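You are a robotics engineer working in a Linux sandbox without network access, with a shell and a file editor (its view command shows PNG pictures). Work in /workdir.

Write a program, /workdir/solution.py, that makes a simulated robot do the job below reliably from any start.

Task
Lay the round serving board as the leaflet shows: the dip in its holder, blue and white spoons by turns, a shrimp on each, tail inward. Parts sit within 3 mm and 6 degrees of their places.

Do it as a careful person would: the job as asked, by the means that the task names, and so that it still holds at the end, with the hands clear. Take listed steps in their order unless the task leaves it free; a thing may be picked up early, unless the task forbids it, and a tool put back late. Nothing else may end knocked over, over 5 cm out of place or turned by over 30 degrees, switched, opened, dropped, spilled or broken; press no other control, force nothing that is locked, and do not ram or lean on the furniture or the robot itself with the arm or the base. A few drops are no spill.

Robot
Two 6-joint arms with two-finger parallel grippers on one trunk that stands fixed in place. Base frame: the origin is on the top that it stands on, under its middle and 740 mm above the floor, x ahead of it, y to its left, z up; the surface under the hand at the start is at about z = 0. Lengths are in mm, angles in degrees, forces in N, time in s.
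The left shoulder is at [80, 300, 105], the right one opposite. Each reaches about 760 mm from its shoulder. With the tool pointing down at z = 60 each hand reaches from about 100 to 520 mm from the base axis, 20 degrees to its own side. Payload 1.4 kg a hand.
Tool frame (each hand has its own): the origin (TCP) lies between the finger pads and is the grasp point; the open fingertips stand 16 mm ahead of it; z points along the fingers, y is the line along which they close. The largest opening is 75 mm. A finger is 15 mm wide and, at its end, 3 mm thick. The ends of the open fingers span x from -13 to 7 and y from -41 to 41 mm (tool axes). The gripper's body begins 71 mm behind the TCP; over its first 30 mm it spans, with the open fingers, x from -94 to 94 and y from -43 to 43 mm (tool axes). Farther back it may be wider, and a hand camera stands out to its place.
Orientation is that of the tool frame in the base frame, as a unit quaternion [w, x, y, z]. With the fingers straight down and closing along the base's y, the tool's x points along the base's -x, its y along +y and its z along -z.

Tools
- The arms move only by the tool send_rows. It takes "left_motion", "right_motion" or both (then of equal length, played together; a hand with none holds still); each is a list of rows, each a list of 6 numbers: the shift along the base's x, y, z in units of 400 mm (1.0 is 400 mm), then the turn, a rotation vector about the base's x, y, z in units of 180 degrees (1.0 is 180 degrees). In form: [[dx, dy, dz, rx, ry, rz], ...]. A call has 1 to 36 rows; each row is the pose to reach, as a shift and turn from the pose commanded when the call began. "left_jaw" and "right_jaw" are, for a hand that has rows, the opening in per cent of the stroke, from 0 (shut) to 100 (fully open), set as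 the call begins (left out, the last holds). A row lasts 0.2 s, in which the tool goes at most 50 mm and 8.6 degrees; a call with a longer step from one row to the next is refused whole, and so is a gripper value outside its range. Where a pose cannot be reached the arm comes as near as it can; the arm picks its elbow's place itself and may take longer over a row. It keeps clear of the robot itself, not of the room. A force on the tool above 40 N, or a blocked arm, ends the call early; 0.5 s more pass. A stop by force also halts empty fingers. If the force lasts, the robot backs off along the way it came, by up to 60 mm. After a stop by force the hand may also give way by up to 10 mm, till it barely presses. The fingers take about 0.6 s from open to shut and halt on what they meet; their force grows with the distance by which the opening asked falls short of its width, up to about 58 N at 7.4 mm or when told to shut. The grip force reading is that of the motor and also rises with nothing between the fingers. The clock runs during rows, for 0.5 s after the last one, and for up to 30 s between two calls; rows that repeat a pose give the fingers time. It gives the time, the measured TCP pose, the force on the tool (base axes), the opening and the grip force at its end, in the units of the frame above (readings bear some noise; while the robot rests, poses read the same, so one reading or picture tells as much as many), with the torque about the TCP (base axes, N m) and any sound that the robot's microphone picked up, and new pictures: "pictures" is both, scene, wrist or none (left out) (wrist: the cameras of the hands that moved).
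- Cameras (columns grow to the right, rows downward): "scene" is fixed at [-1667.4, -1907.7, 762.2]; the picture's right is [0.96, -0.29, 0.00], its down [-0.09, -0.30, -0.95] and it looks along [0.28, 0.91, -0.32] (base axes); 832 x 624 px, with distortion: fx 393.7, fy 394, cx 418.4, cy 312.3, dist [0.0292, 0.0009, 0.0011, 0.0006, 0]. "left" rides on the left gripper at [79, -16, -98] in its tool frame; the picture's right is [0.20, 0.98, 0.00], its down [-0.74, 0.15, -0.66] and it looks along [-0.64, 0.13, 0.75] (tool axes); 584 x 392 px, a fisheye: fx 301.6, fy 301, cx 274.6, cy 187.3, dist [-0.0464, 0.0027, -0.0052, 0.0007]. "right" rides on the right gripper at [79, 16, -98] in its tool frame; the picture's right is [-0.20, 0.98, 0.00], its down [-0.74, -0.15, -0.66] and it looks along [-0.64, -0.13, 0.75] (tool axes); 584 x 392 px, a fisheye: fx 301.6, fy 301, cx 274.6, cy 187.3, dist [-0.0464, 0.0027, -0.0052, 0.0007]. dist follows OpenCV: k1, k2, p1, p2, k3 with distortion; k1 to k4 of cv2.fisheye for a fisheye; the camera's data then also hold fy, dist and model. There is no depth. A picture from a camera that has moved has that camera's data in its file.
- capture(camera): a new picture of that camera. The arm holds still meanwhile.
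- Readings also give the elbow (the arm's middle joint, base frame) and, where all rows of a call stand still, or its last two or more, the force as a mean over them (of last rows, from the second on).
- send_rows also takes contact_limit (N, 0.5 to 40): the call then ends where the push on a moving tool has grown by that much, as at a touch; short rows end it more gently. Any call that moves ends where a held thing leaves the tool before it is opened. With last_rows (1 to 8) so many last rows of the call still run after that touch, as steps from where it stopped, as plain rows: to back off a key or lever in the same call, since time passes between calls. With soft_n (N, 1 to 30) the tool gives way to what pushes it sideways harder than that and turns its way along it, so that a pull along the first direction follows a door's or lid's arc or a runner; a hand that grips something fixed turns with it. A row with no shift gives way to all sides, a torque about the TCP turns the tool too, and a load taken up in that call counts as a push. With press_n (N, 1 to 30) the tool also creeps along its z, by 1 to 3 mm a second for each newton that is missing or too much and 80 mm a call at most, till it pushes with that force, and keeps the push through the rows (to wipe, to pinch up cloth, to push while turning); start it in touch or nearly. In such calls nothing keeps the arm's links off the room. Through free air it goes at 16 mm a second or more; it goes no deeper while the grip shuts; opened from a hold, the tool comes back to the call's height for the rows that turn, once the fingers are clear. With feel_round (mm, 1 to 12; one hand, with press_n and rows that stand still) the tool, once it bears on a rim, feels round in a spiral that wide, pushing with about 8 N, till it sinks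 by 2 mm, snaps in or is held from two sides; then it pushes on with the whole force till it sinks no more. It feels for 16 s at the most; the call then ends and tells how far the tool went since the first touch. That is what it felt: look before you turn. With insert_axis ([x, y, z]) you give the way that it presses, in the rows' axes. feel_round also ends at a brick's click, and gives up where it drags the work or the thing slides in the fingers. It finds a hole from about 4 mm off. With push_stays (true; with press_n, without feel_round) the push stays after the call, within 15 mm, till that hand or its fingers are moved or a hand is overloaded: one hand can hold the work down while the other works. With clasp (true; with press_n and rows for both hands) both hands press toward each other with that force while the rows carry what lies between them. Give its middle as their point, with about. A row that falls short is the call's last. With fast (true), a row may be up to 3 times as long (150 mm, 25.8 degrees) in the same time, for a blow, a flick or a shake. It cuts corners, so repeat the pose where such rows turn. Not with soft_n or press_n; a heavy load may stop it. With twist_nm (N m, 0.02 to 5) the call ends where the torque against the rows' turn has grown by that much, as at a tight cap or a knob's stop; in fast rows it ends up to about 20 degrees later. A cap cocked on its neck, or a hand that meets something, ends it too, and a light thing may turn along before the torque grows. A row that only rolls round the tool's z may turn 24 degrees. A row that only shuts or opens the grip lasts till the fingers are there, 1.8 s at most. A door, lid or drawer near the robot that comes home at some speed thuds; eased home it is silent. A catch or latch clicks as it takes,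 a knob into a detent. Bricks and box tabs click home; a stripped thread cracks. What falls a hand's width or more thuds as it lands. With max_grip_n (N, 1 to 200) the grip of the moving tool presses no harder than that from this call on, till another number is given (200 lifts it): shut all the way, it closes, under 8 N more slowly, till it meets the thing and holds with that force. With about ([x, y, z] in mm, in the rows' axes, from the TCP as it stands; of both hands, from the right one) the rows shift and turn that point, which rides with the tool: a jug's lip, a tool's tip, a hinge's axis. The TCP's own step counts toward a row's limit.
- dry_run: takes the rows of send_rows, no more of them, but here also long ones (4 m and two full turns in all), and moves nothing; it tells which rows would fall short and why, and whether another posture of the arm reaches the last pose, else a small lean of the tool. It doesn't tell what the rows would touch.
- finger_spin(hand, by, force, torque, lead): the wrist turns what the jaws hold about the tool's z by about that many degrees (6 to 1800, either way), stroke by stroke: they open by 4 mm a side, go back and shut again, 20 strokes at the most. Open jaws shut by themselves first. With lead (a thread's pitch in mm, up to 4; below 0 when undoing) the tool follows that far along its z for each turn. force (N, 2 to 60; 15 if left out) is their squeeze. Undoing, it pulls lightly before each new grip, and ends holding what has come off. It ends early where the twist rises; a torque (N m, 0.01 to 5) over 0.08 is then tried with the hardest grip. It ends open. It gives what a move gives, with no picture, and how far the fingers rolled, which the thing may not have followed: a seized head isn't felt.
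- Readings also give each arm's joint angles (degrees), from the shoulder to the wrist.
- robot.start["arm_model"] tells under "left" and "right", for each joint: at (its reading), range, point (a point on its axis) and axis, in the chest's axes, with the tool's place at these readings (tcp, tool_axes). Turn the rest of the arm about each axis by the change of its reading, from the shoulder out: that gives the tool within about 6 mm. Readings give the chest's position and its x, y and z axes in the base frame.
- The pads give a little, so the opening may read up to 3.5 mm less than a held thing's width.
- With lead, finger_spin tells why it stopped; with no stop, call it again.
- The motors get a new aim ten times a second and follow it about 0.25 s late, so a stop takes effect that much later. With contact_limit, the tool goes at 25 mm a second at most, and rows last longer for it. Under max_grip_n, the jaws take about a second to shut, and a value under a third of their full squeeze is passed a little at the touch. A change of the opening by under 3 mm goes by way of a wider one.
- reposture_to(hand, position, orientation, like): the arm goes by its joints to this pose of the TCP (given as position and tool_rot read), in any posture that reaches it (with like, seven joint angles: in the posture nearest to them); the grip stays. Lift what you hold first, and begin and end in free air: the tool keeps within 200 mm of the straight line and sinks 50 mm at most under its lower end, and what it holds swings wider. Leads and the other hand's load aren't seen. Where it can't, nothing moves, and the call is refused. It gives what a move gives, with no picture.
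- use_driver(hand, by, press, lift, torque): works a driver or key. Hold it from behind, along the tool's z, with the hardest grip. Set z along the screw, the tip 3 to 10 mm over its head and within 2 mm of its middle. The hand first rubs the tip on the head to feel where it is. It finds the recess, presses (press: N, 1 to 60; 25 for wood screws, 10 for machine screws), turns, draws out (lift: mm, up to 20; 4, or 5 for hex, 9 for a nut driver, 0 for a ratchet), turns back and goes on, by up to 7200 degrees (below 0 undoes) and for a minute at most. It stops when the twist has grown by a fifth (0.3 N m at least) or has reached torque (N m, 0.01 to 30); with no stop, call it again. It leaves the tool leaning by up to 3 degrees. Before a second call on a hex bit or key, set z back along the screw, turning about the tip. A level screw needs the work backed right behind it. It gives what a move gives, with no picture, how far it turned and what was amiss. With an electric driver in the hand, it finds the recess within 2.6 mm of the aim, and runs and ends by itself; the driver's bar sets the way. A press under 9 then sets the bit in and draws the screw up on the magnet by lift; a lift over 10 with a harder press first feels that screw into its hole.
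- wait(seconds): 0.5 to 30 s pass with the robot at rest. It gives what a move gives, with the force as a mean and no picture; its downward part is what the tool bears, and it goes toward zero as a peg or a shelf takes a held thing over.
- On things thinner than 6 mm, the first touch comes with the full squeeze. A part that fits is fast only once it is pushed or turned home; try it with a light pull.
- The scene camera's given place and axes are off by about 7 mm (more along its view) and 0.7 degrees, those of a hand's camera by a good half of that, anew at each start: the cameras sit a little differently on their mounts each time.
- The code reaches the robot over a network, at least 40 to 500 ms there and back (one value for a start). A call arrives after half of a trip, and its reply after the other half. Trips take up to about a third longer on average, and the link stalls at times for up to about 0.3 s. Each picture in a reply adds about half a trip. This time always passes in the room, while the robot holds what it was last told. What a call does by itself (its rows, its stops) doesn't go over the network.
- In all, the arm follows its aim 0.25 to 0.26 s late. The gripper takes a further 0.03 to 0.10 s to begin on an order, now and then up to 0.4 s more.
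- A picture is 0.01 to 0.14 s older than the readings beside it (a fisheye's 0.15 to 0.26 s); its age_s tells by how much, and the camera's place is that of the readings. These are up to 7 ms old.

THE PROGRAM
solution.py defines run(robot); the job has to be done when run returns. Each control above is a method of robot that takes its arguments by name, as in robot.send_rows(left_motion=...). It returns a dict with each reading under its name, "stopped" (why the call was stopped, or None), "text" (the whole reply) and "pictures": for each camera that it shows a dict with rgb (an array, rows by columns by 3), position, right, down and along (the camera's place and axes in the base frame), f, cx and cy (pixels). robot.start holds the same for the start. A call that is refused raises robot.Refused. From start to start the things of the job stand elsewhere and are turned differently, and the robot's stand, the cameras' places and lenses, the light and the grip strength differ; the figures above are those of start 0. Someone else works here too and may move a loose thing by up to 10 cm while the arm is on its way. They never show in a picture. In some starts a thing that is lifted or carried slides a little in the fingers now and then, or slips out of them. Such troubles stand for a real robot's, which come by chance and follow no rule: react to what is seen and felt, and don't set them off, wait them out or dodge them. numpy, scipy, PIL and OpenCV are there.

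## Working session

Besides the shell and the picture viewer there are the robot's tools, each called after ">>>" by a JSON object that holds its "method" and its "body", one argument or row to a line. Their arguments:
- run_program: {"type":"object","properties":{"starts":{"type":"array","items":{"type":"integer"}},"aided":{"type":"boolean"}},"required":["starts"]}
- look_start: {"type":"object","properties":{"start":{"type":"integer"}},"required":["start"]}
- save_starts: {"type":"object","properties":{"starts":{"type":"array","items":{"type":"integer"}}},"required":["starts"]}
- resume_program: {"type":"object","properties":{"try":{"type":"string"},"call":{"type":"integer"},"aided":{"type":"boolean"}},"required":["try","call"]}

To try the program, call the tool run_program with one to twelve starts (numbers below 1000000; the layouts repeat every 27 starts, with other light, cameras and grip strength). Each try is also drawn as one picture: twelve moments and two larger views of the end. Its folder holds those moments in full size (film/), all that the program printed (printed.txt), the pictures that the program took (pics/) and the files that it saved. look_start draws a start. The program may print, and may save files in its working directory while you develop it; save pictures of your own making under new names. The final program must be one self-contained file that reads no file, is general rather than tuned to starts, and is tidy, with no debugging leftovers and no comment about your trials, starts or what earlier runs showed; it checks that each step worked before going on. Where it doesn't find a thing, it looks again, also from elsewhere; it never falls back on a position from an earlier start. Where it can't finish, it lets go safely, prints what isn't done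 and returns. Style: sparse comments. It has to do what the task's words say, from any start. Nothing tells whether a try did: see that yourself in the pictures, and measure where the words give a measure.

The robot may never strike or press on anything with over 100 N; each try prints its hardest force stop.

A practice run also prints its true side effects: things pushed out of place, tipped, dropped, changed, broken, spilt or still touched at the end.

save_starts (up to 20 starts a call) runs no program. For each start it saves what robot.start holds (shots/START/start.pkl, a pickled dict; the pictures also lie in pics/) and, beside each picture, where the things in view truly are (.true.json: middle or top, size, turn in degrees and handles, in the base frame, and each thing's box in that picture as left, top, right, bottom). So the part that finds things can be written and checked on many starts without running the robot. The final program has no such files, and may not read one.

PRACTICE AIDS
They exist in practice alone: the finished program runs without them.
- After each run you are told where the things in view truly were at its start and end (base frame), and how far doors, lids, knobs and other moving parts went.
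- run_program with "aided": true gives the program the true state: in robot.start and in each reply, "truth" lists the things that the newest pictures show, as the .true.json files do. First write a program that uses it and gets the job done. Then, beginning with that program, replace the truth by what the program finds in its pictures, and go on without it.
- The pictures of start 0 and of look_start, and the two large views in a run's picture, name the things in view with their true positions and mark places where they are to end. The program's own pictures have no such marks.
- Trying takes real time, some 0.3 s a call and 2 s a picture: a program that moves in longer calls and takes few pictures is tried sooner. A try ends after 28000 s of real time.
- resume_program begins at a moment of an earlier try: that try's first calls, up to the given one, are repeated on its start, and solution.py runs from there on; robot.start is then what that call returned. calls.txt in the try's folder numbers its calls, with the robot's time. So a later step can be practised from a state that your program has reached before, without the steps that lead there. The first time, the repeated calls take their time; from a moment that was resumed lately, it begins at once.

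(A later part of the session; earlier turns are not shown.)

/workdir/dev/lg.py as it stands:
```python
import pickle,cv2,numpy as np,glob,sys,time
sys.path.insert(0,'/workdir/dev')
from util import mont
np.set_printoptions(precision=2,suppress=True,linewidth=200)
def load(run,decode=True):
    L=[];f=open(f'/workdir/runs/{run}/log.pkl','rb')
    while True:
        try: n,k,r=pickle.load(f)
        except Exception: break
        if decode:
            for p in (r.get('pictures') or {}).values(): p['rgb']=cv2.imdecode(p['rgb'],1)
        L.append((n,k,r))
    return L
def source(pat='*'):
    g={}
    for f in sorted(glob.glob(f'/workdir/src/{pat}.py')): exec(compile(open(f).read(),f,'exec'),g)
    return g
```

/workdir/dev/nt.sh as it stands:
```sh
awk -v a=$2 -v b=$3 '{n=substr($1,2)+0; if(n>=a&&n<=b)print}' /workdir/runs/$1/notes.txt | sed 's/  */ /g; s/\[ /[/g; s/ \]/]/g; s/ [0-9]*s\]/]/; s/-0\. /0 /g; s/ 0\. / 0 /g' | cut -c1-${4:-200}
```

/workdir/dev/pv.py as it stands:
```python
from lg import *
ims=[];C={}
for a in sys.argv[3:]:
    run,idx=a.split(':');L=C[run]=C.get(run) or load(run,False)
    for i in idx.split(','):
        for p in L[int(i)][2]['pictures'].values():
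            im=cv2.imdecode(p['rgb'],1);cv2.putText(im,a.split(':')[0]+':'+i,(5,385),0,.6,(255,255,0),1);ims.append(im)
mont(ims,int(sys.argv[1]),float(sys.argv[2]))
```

>>> {"method": "run_program", "body": {
  "starts": [48,79,41,72,92,88,63,44],
  "aided": true
}}

```text
start 48: the program ran to its end; ended at 909 s after 501 calls; force stops 0; side effects: none; picture: runs/027_start48/film.png
truly, at the start (base frame, mm): round serving board middle [347.0, 242.0, 12.0], turned 1.0 degrees; blue tasting spoon middle [43.0, 450.0, 17.0], turned 159.0 degrees; baked kataifi shrimp middle [143.0, 27.0, 18.0], turned -92.0 degrees; white tasting spoon middle [50.0, 606.0, 17.0], turned 60.0 degrees; baked kataifi shrimp middle [140.0, -78.0, 18.0], turned -86.0 degrees; blue tasting spoon middle [267.0, 499.0, 17.0], turned 97.0 degrees; baked kataifi shrimp middle [225.0, 1.0, 18.0], turned -19.0 degrees; white tasting spoon middle [210.0, 651.0, 17.0], turned -122.0 degrees; blue tasting spoon middle [374.0, 467.0, 17.0], turned 96.0 degrees; baked kataifi shrimp middle [448.0, -42.0, 14.0], turned -84.0 degrees; white tasting spoon middle [464.0, 659.0, 17.0], turned -55.0 degrees; baked kataifi shrimp middle [356.0, -231.0, 14.0], turned -106.0 degrees; copper dip holder middle [451.0, 531.0, 14.0], turned 89.0 degrees; pepper dip cup middle [361.0, 28.0, 21.0], turned -96.0 degrees; domed brass lid middle [240.0, 950.0, 12.0], turned -90.0 degrees; aluminium oven tray middle [196.0, -29.0, 6.0], turned -97.0 degrees
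truly, at the end (base frame, mm): round serving board middle [347.0, 242.0, 12.0], turned 1.0 degrees; blue tasting spoon middle [286.0, 135.0, 34.0], turned -120.0 degrees; baked kataifi shrimp middle [304.0, 315.0, 41.0], turned 120.0 degrees; white tasting spoon middle [410.0, 136.0, 34.0], turned -59.0 degrees; baked kataifi shrimp middle [389.0, 315.0, 41.0], turned 60.0 degrees; blue tasting spoon middle [284.0, 348.0, 34.0], turned 120.0 degrees; baked kataifi shrimp middle [306.0, 170.0, 41.0], turned -119.0 degrees; white tasting spoon middle [223.0, 240.0, 34.0], turned -180.0 degrees; baked kataifi shrimp middle [432.0, 243.0, 42.0], turned 0.0 degrees; blue tasting spoon middle [471.0, 243.0, 36.0], turned 0.0 degrees; baked kataifi shrimp middle [390.0, 169.0, 41.0], turned -60.0 degrees; white tasting spoon middle [407.0, 349.0, 34.0], turned 62.0 degrees; baked kataifi shrimp middle [262.0, 240.0, 41.0], turned 180.0 degrees; copper dip holder middle [346.0, 242.0, 31.0], turned -105.0 degrees; pepper dip cup middle [347.0, 241.0, 49.0], turned -65.0 degrees; spacer sleeve middle [85.0, -585.0, 31.0], turned -90.0 degrees
real 1277 s, cpu 206 s, 249 pics

start 79: the program ran to its end; ended at 1257 s after 618 calls; force stops 0; side effects: none; picture: runs/027_start79/film.png
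truly, at the start (base frame, mm): round serving board middle [275.0, 249.0, 12.0], turned 178.0 degrees; white tasting spoon middle [112.0, 624.0, 17.0], turned 35.0 degrees; baked kataifi shrimp middle [188.0, -164.0, 18.0], turned -92.0 degrees; blue tasting spoon middle [219.0, 493.0, 17.0], turned -126.0 degrees; baked kataifi shrimp middle [243.0, -66.0, 18.0], turned -94.0 degrees; white tasting spoon middle [284.0, 675.0, 17.0], turned 101.0 degrees; baked kataifi shrimp middle [244.0, -162.0, 18.0], turned -85.0 degrees; blue tasting spoon middle [329.0, 501.0, 17.0], turned 82.0 degrees; baked kataifi shrimp middle [442.0, 29.0, 14.0], turned -25.0 degrees; white tasting spoon middle [495.0, 650.0, 17.0], turned 115.0 degrees; baked kataifi shrimp middle [303.0, -160.0, 18.0], turned -91.0 degrees; copper dip holder middle [448.0, 501.0, 14.0], turned -164.0 degrees; pepper dip cup middle [409.0, -86.0, 21.0], turned -23.0 degrees; leaflet middle [607.0, 196.0, 133.0], turned -90.0 degrees; aluminium oven tray middle [243.0, -115.0, 6.0], turned -88.0 degrees; spacer sleeve middle [125.0, -530.0, 31.0], turned -90.0 degrees
truly, at the end (base frame, mm): round serving board middle [284.0, 232.0, 12.0], turned 177.0 degrees; blue tasting spoon middle [216.0, 129.0, 34.0], turned -123.0 degrees; baked kataifi shrimp middle [245.0, 308.0, 41.0], turned 116.0 degrees; white tasting spoon middle [340.0, 123.0, 34.0], turned -63.0 degrees; baked kataifi shrimp middle [199.0, 237.0, 41.0], turned 172.0 degrees; blue tasting spoon middle [228.0, 343.0, 34.0], turned 117.0 degrees; baked kataifi shrimp middle [322.0, 158.0, 41.0], turned -64.0 degrees; white tasting spoon middle [351.0, 335.0, 34.0], turned 57.0 degrees; baked kataifi shrimp middle [330.0, 302.0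, 41.0], turned 57.0 degrees; blue tasting spoon middle [408.0, 226.0, 34.0], turned -4.0 degrees; baked kataifi shrimp middle [370.0, 228.0, 41.0], turned -4.0 degrees; white tasting spoon middle [160.0, 240.0, 34.0], turned 174.0 degrees; baked kataifi shrimp middle [237.0, 161.0, 41.0], turned -123.0 degrees; copper dip holder middle [284.0, 233.0, 31.0], turned 149.0 degrees; pepper dip cup middle [285.0, 233.0, 49.0], turned -118.0 degrees; spacer sleeve middle [85.0, -585.0, 31.0], turned -90.0 degrees
real 1616 s, cpu 318 s, 284 pics

start 41: the program ran to its end; ended at 1405 s after 559 calls; force stops 0; side effects: none; picture: runs/027_start41/film.png
truly, at the start (base frame, mm): round serving board middle [319.0, -254.0, 12.0], turned -92.0 degrees; blue tasting spoon middle [81.0, -151.0, 17.0], turned 82.0 degrees; baked kataifi shrimp middle [307.0, -447.0, 14.0], turned 59.0 degrees; white tasting spoon middle [168.0, 88.0, 17.0], turned -27.0 degrees; baked kataifi shrimp middle [218.0, -661.0, 18.0], turned -92.0 degrees; baked kataifi shrimp middle [271.0, -588.0, 18.0], turned 179.0 degrees; white tasting spoon middle [288.0, 104.0, 17.0], turned 79.0 degrees; baked kataifi shrimp middle [274.0, -658.0, 18.0], turned -85.0 degrees; blue tasting spoon middle [379.0, -31.0, 17.0], turned 91.0 degrees; baked kataifi shrimp middle [421.0, -590.0, 14.0], turned 101.0 degrees; white tasting spoon middle [401.0, 220.0, 17.0], turned 76.0 degrees; baked kataifi shrimp middle [333.0, -656.0, 18.0], turned -91.0 degrees; copper dip holder middle [457.0, 77.0, 14.0], turned -120.0 degrees; pepper dip cup middle [437.0, -448.0, 21.0], turned 177.0 degrees; brass crank middle [367.0, 438.0, 17.0], turned -78.0 degrees; leaflet middle [602.0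, -275.0, 133.0], turned -88.0 degrees
truly, at the end (base frame, mm): round serving board middle [319.0, -254.0, 12.0], turned -92.0 degrees; blue tasting spoon middle [322.0, -130.0, 34.0], turned 87.0 degrees; baked kataifi shrimp middle [316.0, -338.0, 41.0], turned -92.0 degrees; white tasting spoon middle [315.0, -377.0, 34.0], turned -92.0 degrees; baked kataifi shrimp middle [320.0, -169.0, 41.0], turned 88.0 degrees; blue tasting spoon middle [209.0, -313.0, 34.0], turned -151.0 degrees; baked kataifi shrimp middle [244.0, -295.0, 41.0], turned -152.0 degrees; white tasting spoon middle [427.0, -195.0, 34.0], turned 28.0 degrees; baked kataifi shrimp middle [393.0, -213.0, 41.0], turned 28.0 degrees; blue tasting spoon middle [425.0, -319.0, 34.0], turned -32.0 degrees; baked kataifi shrimp middle [247.0, -209.0, 41.0], turned 148.0 degrees; white tasting spoon middle [214.0, -189.0, 34.0], turned 149.0 degrees; baked kataifi shrimp middle [392.0, -298.0, 41.0], turned -32.0 degrees; copper dip holder middle [318.0, -254.0, 31.0], turned -16.0 degrees; pepper dip cup middle [319.0, -254.0, 49.0], turned -22.0 degrees; aluminium oven tray middle [273.0, -611.0, 6.0], turned -88.0 degrees
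real 1512 s, cpu 217 s, 267 pics

start 72: the program ran to its end; ended at 1133 s after 514 calls; force stops 0; side effects: none; picture: runs/027_start72/film.png
truly, at the start (base frame, mm): round serving board middle [266.0, 271.0, 12.0], turned -178.0 degrees; blue tasting spoon middle [166.0, 543.0, 17.0], turned 91.0 degrees; baked kataifi shrimp middle [282.0, -116.0, 18.0], turned 46.0 degrees; white tasting spoon middle [49.0, 654.0, 17.0], turned -1.0 degrees; baked kataifi shrimp middle [92.0, -104.0, 14.0], turned 90.0 degrees; blue tasting spoon middle [275.0, 498.0, 17.0], turned 68.0 degrees; baked kataifi shrimp middle [287.0, 95.0, 14.0], turned -5.0 degrees; white tasting spoon middle [250.0, 647.0, 17.0], turned 76.0 degrees; baked kataifi shrimp middle [384.0, -181.0, 18.0], turned -72.0 degrees; blue tasting spoon middle [366.0, 485.0, 17.0], turned 93.0 degrees; baked kataifi shrimp middle [422.0, -103.0, 18.0], turned -169.0 degrees; white tasting spoon middle [403.0, 660.0, 17.0], turned -104.0 degrees; baked kataifi shrimp middle [441.0, -165.0, 18.0], turned -78.0 degrees; copper dip holder middle [528.0, 553.0, 14.0], turned -149.0 degrees; pepper dip cup middle [434.0, 79.0, 21.0], turned 173.0 degrees; aluminium oven tray middle [372.0, -136.0, 6.0], turned -75.0 degrees
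truly, at the end (base frame, mm): round serving board middle [281.0, 249.0, 12.0], turned -179.0 degrees; blue tasting spoon middle [344.0, 143.0, 34.0], turned -61.0 degrees; baked kataifi shrimp middle [236.0, 322.0, 41.0], turned 120.0 degrees; white tasting spoon middle [220.0, 142.0, 34.0], turned -119.0 degrees; baked kataifi shrimp middle [196.0, 248.0, 41.0], turned -179.0 degrees; blue tasting spoon middle [341.0, 357.0, 34.0], turned 60.0 degrees; baked kataifi shrimp middle [284.0, 101.0, 15.0], turned 7.0 degrees; white tasting spoon middle [405.0, 250.0, 34.0], turned 1.0 degrees; baked kataifi shrimp middle [240.0, 174.0, 41.0], turned -120.0 degrees; blue tasting spoon middle [158.0, 249.0, 34.0], turned 178.0 degrees; baked kataifi shrimp middle [321.0, 324.0, 41.0], turned 60.0 degrees; white tasting spoon middle [217.0, 356.0, 34.0], turned 119.0 degrees; baked kataifi shrimp middle [325.0, 176.0, 41.0], turned -60.0 degrees; copper dip holder middle [281.0, 249.0, 31.0], turned 138.0 degrees; pepper dip cup middle [281.0, 248.0, 49.0], turned -35.0 degrees; spacer sleeve middle [85.0, -585.0, 31.0], turned -90.0 degrees
Not done: 1 x shrimp not in place.
real 1410 s, cpu 245 s, 238 pics

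start 92: the program ran to its end; ended at 1018 s after 517 calls; force stops 0; side effects: none; picture: runs/027_start92/film.png
truly, at the start (base frame, mm): round serving board middle [264.0, -362.0, 12.0], turned -86.0 degrees; blue tasting spoon middle [96.0, -136.0, 17.0], turned 56.0 degrees; baked kataifi shrimp middle [102.0, -602.0, 18.0], turned -14.0 degrees; white tasting spoon middle [152.0, 33.0, 17.0], turned 14.0 degrees; baked kataifi shrimp middle [133.0, -756.0, 18.0], turned -23.0 degrees; blue tasting spoon middle [260.0, -125.0, 17.0], turned -113.0 degrees; baked kataifi shrimp middle [222.0, -618.0, 18.0], turned 32.0 degrees; white tasting spoon middle [261.0, 56.0, 17.0], turned 92.0 degrees; baked kataifi shrimp middle [202.0, -715.0, 18.0], turned -79.0 degrees; blue tasting spoon middle [391.0, -122.0, 17.0], turned 96.0 degrees; baked kataifi shrimp middle [419.0, -702.0, 14.0], turned 83.0 degrees; white tasting spoon middle [374.0, 89.0, 17.0], turned -10.0 degrees; baked kataifi shrimp middle [321.0, -753.0, 14.0], turned 23.0 degrees; copper dip holder middle [474.0, -77.0, 14.0], turned 32.0 degrees; pepper dip cup middle [404.0, -571.0, 21.0], turned 28.0 degrees; brass crank middle [367.0, 338.0, 17.0], turned -78.0 degrees
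truly, at the end (base frame, mm): round serving board middle [269.0, -360.0, 12.0], turned -86.0 degrees; blue tasting spoon middle [167.0, -428.0, 34.0], turned -147.0 degrees; baked kataifi shrimp middle [199.0, -407.0, 41.0], turned -146.0 degrees; white tasting spoon middle [278.0, -484.0, 34.0], turned -87.0 degrees; baked kataifi shrimp middle [340.0, -313.0, 41.0], turned 33.0 degrees; blue tasting spoon middle [259.0, -237.0, 34.0], turned 94.0 degrees; baked kataifi shrimp middle [276.0, -444.0, 41.0], turned -86.0 degrees; white tasting spoon middle [373.0, -291.0, 34.0], turned 34.0 degrees; baked kataifi shrimp middle [346.0, -396.0, 41.0], turned -27.0 degrees; blue tasting spoon middle [381.0, -415.0, 34.0], turned -26.0 degrees; baked kataifi shrimp middle [192.0, -323.0, 41.0], turned 154.0 degrees; baked kataifi shrimp middle [262.0, -275.0, 41.0], turned 93.0 degrees; copper dip holder middle [269.0, -360.0, 31.0], turned -158.0 degrees; pepper dip cup middle [269.0, -360.0, 49.0], turned -72.0 degrees; aluminium oven tray middle [196.0, -668.0, 6.0], turned -82.0 degrees; flanged mill foot middle [290.0, 610.0, 26.0], turned -90.0 degrees
real 1381 s, cpu 240 s, 251 pics

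start 88: the program ran to its end; ended at 2610 s after 1319 calls; force stops 0; side effects: none; picture: runs/027_start88/film.png
truly, at the start (base frame, mm): round serving board middle [275.0, -377.0, 12.0], turned -87.0 degrees; baked kataifi shrimp middle [45.0, -536.0, 14.0], turned -132.0 degrees; white tasting spoon middle [190.0, 118.0, 17.0], turned -161.0 degrees; baked kataifi shrimp middle [66.0, -693.0, 14.0], turned -99.0 degrees; blue tasting spoon middle [303.0, -104.0, 17.0], turned 88.0 degrees; baked kataifi shrimp middle [286.0, -646.0, 18.0], turned -96.0 degrees; white tasting spoon middle [292.0, 41.0, 17.0], turned 92.0 degrees; baked kataifi shrimp middle [284.0, -742.0, 18.0], turned -87.0 degrees; blue tasting spoon middle [404.0, -153.0, 17.0], turned 85.0 degrees; baked kataifi shrimp middle [259.0, -553.0, 14.0], turned -171.0 degrees; white tasting spoon middle [428.0, -8.0, 17.0], turned -160.0 degrees; baked kataifi shrimp middle [357.0, -723.0, 18.0], turned 82.0 degrees; copper dip holder middle [485.0, -149.0, 14.0], turned -162.0 degrees; pepper dip cup middle [450.0, -621.0, 21.0], turned -121.0 degrees; brass crank middle [367.0, 338.0, 17.0], turned -78.0 degrees; domed brass lid middle [240.0, 350.0, 12.0], turned -90.0 degrees
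truly, at the end (base frame, mm): round serving board middle [285.0, -375.0, 12.0], turned -86.0 degrees; blue tasting spoon middle [174.0, -320.0, 34.0], turned 154.0 degrees; baked kataifi shrimp middle [280.0, -291.0, 41.0], turned 93.0 degrees; white tasting spoon middle [182.0, -444.0, 34.0], turned -145.0 degrees; baked kataifi shrimp middle [355.0, -329.0, 41.0], turned 33.0 degrees; blue tasting spoon middle [295.0, -499.0, 34.0], turned -82.0 degrees; baked kataifi shrimp middle [290.0, -459.0, 41.0], turned -87.0 degrees; white tasting spoon middle [397.0, -429.0, 34.0], turned -26.0 degrees; baked kataifi shrimp middle [361.0, -412.0, 41.0], turned -26.0 degrees; blue tasting spoon middle [389.0, -306.0, 34.0], turned 34.0 degrees; white tasting spoon middle [279.0, -252.0, 34.0], turned 92.0 degrees; baked kataifi shrimp middle [214.0, -420.0, 41.0], turned -145.0 degrees; copper dip holder middle [286.0, -375.0, 31.0], turned -67.0 degrees; pepper dip cup middle [287.0, -374.0, 49.0], turned 124.0 degrees; flanged mill foot middle [290.0, 610.0, 26.0], turned -90.0 degrees; brass barrel middle [300.0, 460.0, 50.0], turned -90.0 degrees
real 2908 s, cpu 492 s, 595 pics

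start 63: the program ran to its end; ended at 1029 s after 472 calls; force stops 0; side effects: none; picture: runs/027_start63/film.png
truly, at the start (base frame, mm): round serving board middle [279.0, -77.0, 12.0], turned -88.0 degrees; baked kataifi shrimp middle [308.0, -258.0, 14.0], turned 158.0 degrees; white tasting spoon middle [205.0, 319.0, 17.0], turned 112.0 degrees; baked kataifi shrimp middle [198.0, -394.0, 18.0], turned -71.0 degrees; blue tasting spoon middle [234.0, 164.0, 17.0], turned 78.0 degrees; baked kataifi shrimp middle [267.0, -377.0, 18.0], turned -103.0 degrees; white tasting spoon middle [295.0, 373.0, 17.0], turned 95.0 degrees; baked kataifi shrimp middle [253.0, -472.0, 18.0], turned -94.0 degrees; blue tasting spoon middle [364.0, 194.0, 17.0], turned -91.0 degrees; baked kataifi shrimp middle [323.0, -384.0, 18.0], turned -95.0 degrees; white tasting spoon middle [473.0, 335.0, 17.0], turned 69.0 degrees; baked kataifi shrimp middle [424.0, -363.0, 14.0], turned -83.0 degrees; copper dip holder middle [481.0, 190.0, 14.0], turned -127.0 degrees; pepper dip cup middle [444.0, -274.0, 21.0], turned -94.0 degrees; aluminium oven tray middle [259.0, -425.0, 6.0], turned -97.0 degrees; leaflet middle [591.0, -81.0, 133.0], turned -91.0 degrees
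truly, at the end (base frame, mm): round serving board middle [279.0, -77.0, 12.0], turned -88.0 degrees; blue tasting spoon middle [282.0, -202.0, 34.0], turned -88.0 degrees; baked kataifi shrimp middle [281.0, -162.0, 41.0], turned -89.0 degrees; white tasting spoon middle [173.0, -142.0, 34.0], turned -148.0 degrees; baked kataifi shrimp middle [203.0, -38.0, 41.0], turned 152.0 degrees; blue tasting spoon middle [169.0, -19.0, 34.0], turned 152.0 degrees; baked kataifi shrimp middle [205.0, -122.0, 41.0], turned -148.0 degrees; white tasting spoon middle [274.0, 48.0, 34.0], turned 92.0 degrees; baked kataifi shrimp middle [276.0, 8.0, 41.0], turned 92.0 degrees; blue tasting spoon middle [383.0, -11.0, 34.0], turned 33.0 degrees; baked kataifi shrimp middle [350.0, -32.0, 41.0], turned 32.0 degrees; white tasting spoon middle [387.0, -134.0, 34.0], turned -28.0 degrees; baked kataifi shrimp middle [353.0, -115.0, 41.0], turned -28.0 degrees; copper dip holder middle [279.0, -76.0, 31.0], turned -169.0 degrees; pepper dip cup middle [279.0, -76.0, 49.0], turned 89.0 degrees; spacer sleeve middle [125.0, -830.0, 31.0], turned -90.0 degrees
real 1089 s, cpu 138 s, 234 pics

start 44: the program ran to its end; ended at 1031 s after 512 calls; force stops 0; side effects: none; picture: runs/027_start44/film.png
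truly, at the start (base frame, mm): round serving board middle [321.0, -66.0, 12.0], turned 180.0 degrees; blue tasting spoon middle [192.0, 153.0, 17.0], turned 113.0 degrees; baked kataifi shrimp middle [228.0, -289.0, 18.0], turned -84.0 degrees; white tasting spoon middle [170.0, 424.0, 17.0], turned 104.0 degrees; baked kataifi shrimp middle [133.0, -383.0, 14.0], turned -150.0 degrees; blue tasting spoon middle [296.0, 288.0, 17.0], turned 86.0 degrees; baked kataifi shrimp middle [288.0, -288.0, 18.0], turned -95.0 degrees; white tasting spoon middle [457.0, 488.0, 17.0], turned 125.0 degrees; baked kataifi shrimp middle [299.0, -513.0, 14.0], turned 7.0 degrees; blue tasting spoon middle [374.0, 152.0, 17.0], turned 98.0 degrees; baked kataifi shrimp middle [344.0, -287.0, 18.0], turned -87.0 degrees; white tasting spoon middle [474.0, 358.0, 17.0], turned -26.0 degrees; baked kataifi shrimp middle [314.0, -371.0, 18.0], turned 14.0 degrees; copper dip holder middle [485.0, 241.0, 14.0], turned -70.0 degrees; pepper dip cup middle [479.0, -387.0, 21.0], turned 106.0 degrees; aluminium oven tray middle [288.0, -337.0, 6.0], turned -89.0 degrees
truly, at the end (base frame, mm): round serving board middle [321.0, -66.0, 12.0], turned 180.0 degrees; blue tasting spoon middle [445.0, -67.0, 34.0], turned 0.0 degrees; baked kataifi shrimp middle [236.0, -65.0, 41.0], turned 179.0 degrees; white tasting spoon middle [198.0, -65.0, 34.0], turned 178.0 degrees; blue tasting spoon middle [258.0, -173.0, 34.0], turned -120.0 degrees; baked kataifi shrimp middle [278.0, -140.0, 41.0], turned -121.0 degrees; white tasting spoon middle [384.0, 41.0, 34.0], turned 60.0 degrees; baked kataifi shrimp middle [279.0, 9.0, 41.0], turned 119.0 degrees; blue tasting spoon middle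 [260.0, 43.0, 34.0], turned 119.0 degrees; baked kataifi shrimp middle [362.0, -139.0, 41.0], turned -61.0 degrees; white tasting spoon middle [382.0, -172.0, 34.0], turned -60.0 degrees; baked kataifi shrimp middle [405.0, -66.0, 42.0], turned -2.0 degrees; copper dip holder middle [321.0, -65.0, 31.0], turned 21.0 degrees; pepper dip cup middle [322.0, -66.0, 49.0], turned 153.0 degrees; spacer sleeve middle [125.0, -780.0, 31.0], turned -90.0 degrees; domed brass lid middle [240.0, 700.0, 12.0], turned -90.0 degrees
real 1071 s, cpu 126 s, 250 pics
```

```bash
cd /workdir/dev; cat > rep.sh <<'E'
cd /workdir/dev; for d in ../runs/$1_*; do python ev.py $d 2>/dev/null | sed 's/ |.*//;s/^[0-9]*_start//' | tr '\n' ' '; echo "sets=$(grep -c ' set ' $d/notes.txt) $(grep 'TROUBLE\|draw out\| room [0-9.]* .* est\|jam' $d/notes.txt | grep -v 'make room' | sed 's/ [0-9]*s\] *\(TROUBLE [A-Za-z]*(.\)*/ /; s/stopped in row [0-9]* ([a-z]* hand): //; s/; the commanded.*//; s/the //g; s/  */ /g; s/.)$//' | cut -c2-42 | uniq -f1 | head -${2:-10} | tr '\n' '|')"; done
E
sh rep.sh 027 24
```

```text
41 n=14 alt worst 2.0 mm 1 deg sets=15 135 held thing left tool|136 blue spoon is not in fingers|171 left arm fell short|226 blue spoon is not where it was|325 held thing left tool|326 white spoon is not in fingers|379 draw out [-16. -27.7 0. ] 189.66 26.0|
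44 n=14 alt worst 2.2 mm 2 deg sets=14 475 shrimp is not where it was|
48 n=14 alt worst 2.4 mm 3 deg sets=14 
63 n=14 alt worst 2.4 mm 1 deg sets=15 275 white spoon has slid in fingers|305 draw out [32. 0. 0.] 199.06 26.0|
72 n=13 alt worst 2.2 mm 3 deg sets=13 73 room 44.67 [265.1 261.9 -0. ] 121.77 e|95 room 52.15 [269.7 254.3 0. ] -58.78 es|117 room 58.5 [273.7 247.9 -0. ] 120.72 e|239 blue spoon is not where it was|508 held thing left tool|509 shrimp is not in fingers|513 no hand can take shrimp|
79 n=14 alt worst 1.7 mm 5 deg sets=14 88 room 46.59 [267.8 243.3 -0. ] 57.34 es|110 room 52.59 [270.6 236.6 -0. ] 56.88 e|132 room 58.05 [273.1 230.8 0. ] -3.47 es|356 fingers do not get to white spoon|402 white spoon has slid in fingers|
88 n=14 alt worst 2.6 mm 4 deg sets=24 72 room 56.93 [ 277.5 -373.2 -0. ] -26.18|94 room 60.88 [ 282.1 -372.4 0. ] -25.72 |311 held thing left tool|312 white spoon is not in fingers|320 white spoon is not where it was|392 held thing left tool|393 white spoon is not in fingers|580 draw out [-16. 0. 0.] 69.5 18.0|649 shrimp is not in fingers|673 fingers do not get to shrimp|944 shrimp has slid in fingers|976 blue spoon is not where it was|997 draw out [-34.6 -20. 0. ] 384.22 158.|1082 shrimp is not in fingers|1143 shrimp has turned over|1152 draw out [8. 0. 0.] 28.91 14.0|
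92 n=14 alt worst 1.6 mm 1 deg sets=14 77 room 60.47 [ 278.3 -360.1 -0. ] 34.35 |353 shrimp is not where it was|
```

```bash
cd /workdir; sh dev/nt.sh 027_start72 52 96 150 | grep -v "^\[5[0-9]\] [a-z ]* \[.*est-true" | head -30; sh dev/nt.sh 027_start72 495 513 170 | uniq | head -30; cd dev; python pv.py 3 1 027_start72:498,507,513
```

```text
[55] left [24.5 -27.4 -0.] [10.3 -12.3 0.]
[56] left [22.3 -24.5 0.1] [15.9 -17.9 -0.]
[57] left [21.7 -23.6 -0.2] [21.7 -23.5 0.]
[58] left [21.2 -22.8 -0.3] [27.5 -29.1 -0.1]
[59] left [20.7 -22.3 -0.7] [33.4 -34.6 -0.3]
[60] left [20.5 -20.7 -0.7] [39.2 -40.2 -0.6]
[61] left [17.5 -16.9 -2.] [45.5 -45.4 -1.1]
[62] left [16.5 -14. -2.5] [51.8 -50.6 -2.3]
[63] left [13.4 -11.7 -2.8] [58.6 -55.3 -3.8]
[73] room 44.67 [265.1 261.9 -0.] 121.77 est-true [2.7 6.4 -1.1] yaw -0.2 tilt 0.0/0 z [0.0, 23.0]
[73] make room 44.67 [13.5 -16.1 0.] [-4.4 -0.7 36.6 53.7 0.3 -29.9] [inf inf 0.5 0.4 0.4 0.4] est-true [2.7 6.4 -1.1] yaw -0.2 tilt 0.0/0 z [0.0, 23.
[77] left [17.5 -20.8 0.5] [10.3 -12.3 0.]
[78] left [14.9 -18. -0.3] [15.5 -18.4 0.3]
[79] left [14.5 -16.9 -0.4] [20.5 -24.5 0.2]
[80] left [14.2 -15.4 -0.7] [25.8 -30.6 -0.1]
[81] left [13.8 -14.7 -0.7] [31.4 -36.3 -0.5]
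[82] left [12.8 -12.7 -1.1] [37. -42. -0.9]
[83] left [11.4 -10.3 -1.6] [42.9 -47.5 -1.6]
[84] left [9.8 -7.4 -2.1] [49.1 -52.8 -2.5]
[85] left [7.4 -4.2 -2.6] [55.5 -57.9 -3.8]
[95] room 52.15 [269.7 254.3 0.] -58.78 est-true [-3.2 -6.6 -1.1] yaw 0.2 tilt 0.0/0 z [0.0, 23.0]
[95] make room 52.15 [7.7 -9.2 0.] [-6.1 0.5 35.4 53.7 0.3 -31.5] [inf inf 0.5 0.4 0.4 0.4] est-true [-3.2 -6.6 -1.1] yaw 0.2 tilt 0.0/0 z [0.0, 23.0]
[497] set 0.8 [0.5 -0.6 -0.1 0 0.1 -0.3] | err [0.2 0.6 -0.1] yaw 0.7 true tilt 0 z [27.0, 56.0]
[497] plan shrimp [293.9 92.5 13.6] seat 4 [inf inf]
[497] fetch left [-55. 0 -0.] [-43.4 21.3 11.4 56.4 -0.2 16.2]
[500] locate 1 0.96 [0.8 0.4 -0.2 0 0. -0.] est-true [-5.8 -1.4 0.4] yaw -0.1 tilt 0.1/0 z [0.0, 29.0]
[502] locate 2 0.95 [0.6 -0.2 0.2 0 0 0.1] est-true [-5.1 -1.6 0.6] yaw 0.0 tilt 0.1/0 z [0.0, 29.0]
[502] miss 25 [-0.2 -0.3 0.6 0.1 -0.2 -0.3]
[504] locate 3 0.87 [-0.3 0.1 -0.2 0 0.1 0.2] est-true [-5.4 -1.5 0.4] yaw 0.2 tilt 0.0/0 z [0.0, 29.0]
[504] miss 0 [-0.7 -0.4 -0.1 0 -0.3 -0.2]
[506] closed 47.0 0.9 [0.7 -0.1 0.6 -0.3 0.1 -1.] est-true [-5.3 -0.6 -0.5] yaw 0.3 tilt 0.5/0 z [0.0, 29.0]
[508] TROUBLE Trouble('stopped in row 8 (left hand): the held thing left the tool; the commanded pose is now the measured one')
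[509] TROUBLE Astray('the shrimp is not in the fingers')
[513] plan shrimp [290.2 101.5 14.1] seat 4 [inf inf]
[513] TROUBLE Trouble('no hand can take the shrimp')
[513] plan shrimp [290.2 101.5 14.1] seat 4 [inf inf]
[513] TROUBLE Trouble('no hand can take the shrimp')
[513] plan shrimp [290.2 101.5 14.1] seat 4 [inf inf]
[513] TROUBLE Trouble('no hand can take the shrimp')
[513] plan shrimp [290.2 101.5 14.1] seat 4 [inf inf]
[513] TROUBLE Trouble('no hand can take the shrimp')
[513] plan shrimp [290.2 101.5 14.1] seat 4 [inf inf]
[513] TROUBLE Trouble('no hand can take the shrimp')
[513] plan shrimp [290.2 101.5 14.1] seat 4 [inf inf]
[513] TROUBLE Trouble('no hand can take the shrimp')
[513] plan shrimp [290.2 101.5 14.1] seat 4 [inf inf]
[513] TROUBLE Trouble('no hand can take the shrimp')
[513] plan shrimp [290.2 101.5 14.1] seat 4 [inf inf]
[513] TROUBLE Trouble('no hand can take the shrimp')
[513] plan shrimp [290.2 101.5 14.1] seat 4 [inf inf]
[513] TROUBLE Trouble('no hand can take the shrimp')
[513] plan shrimp [290.2 101.5 14.1] seat 4 [inf inf]
```

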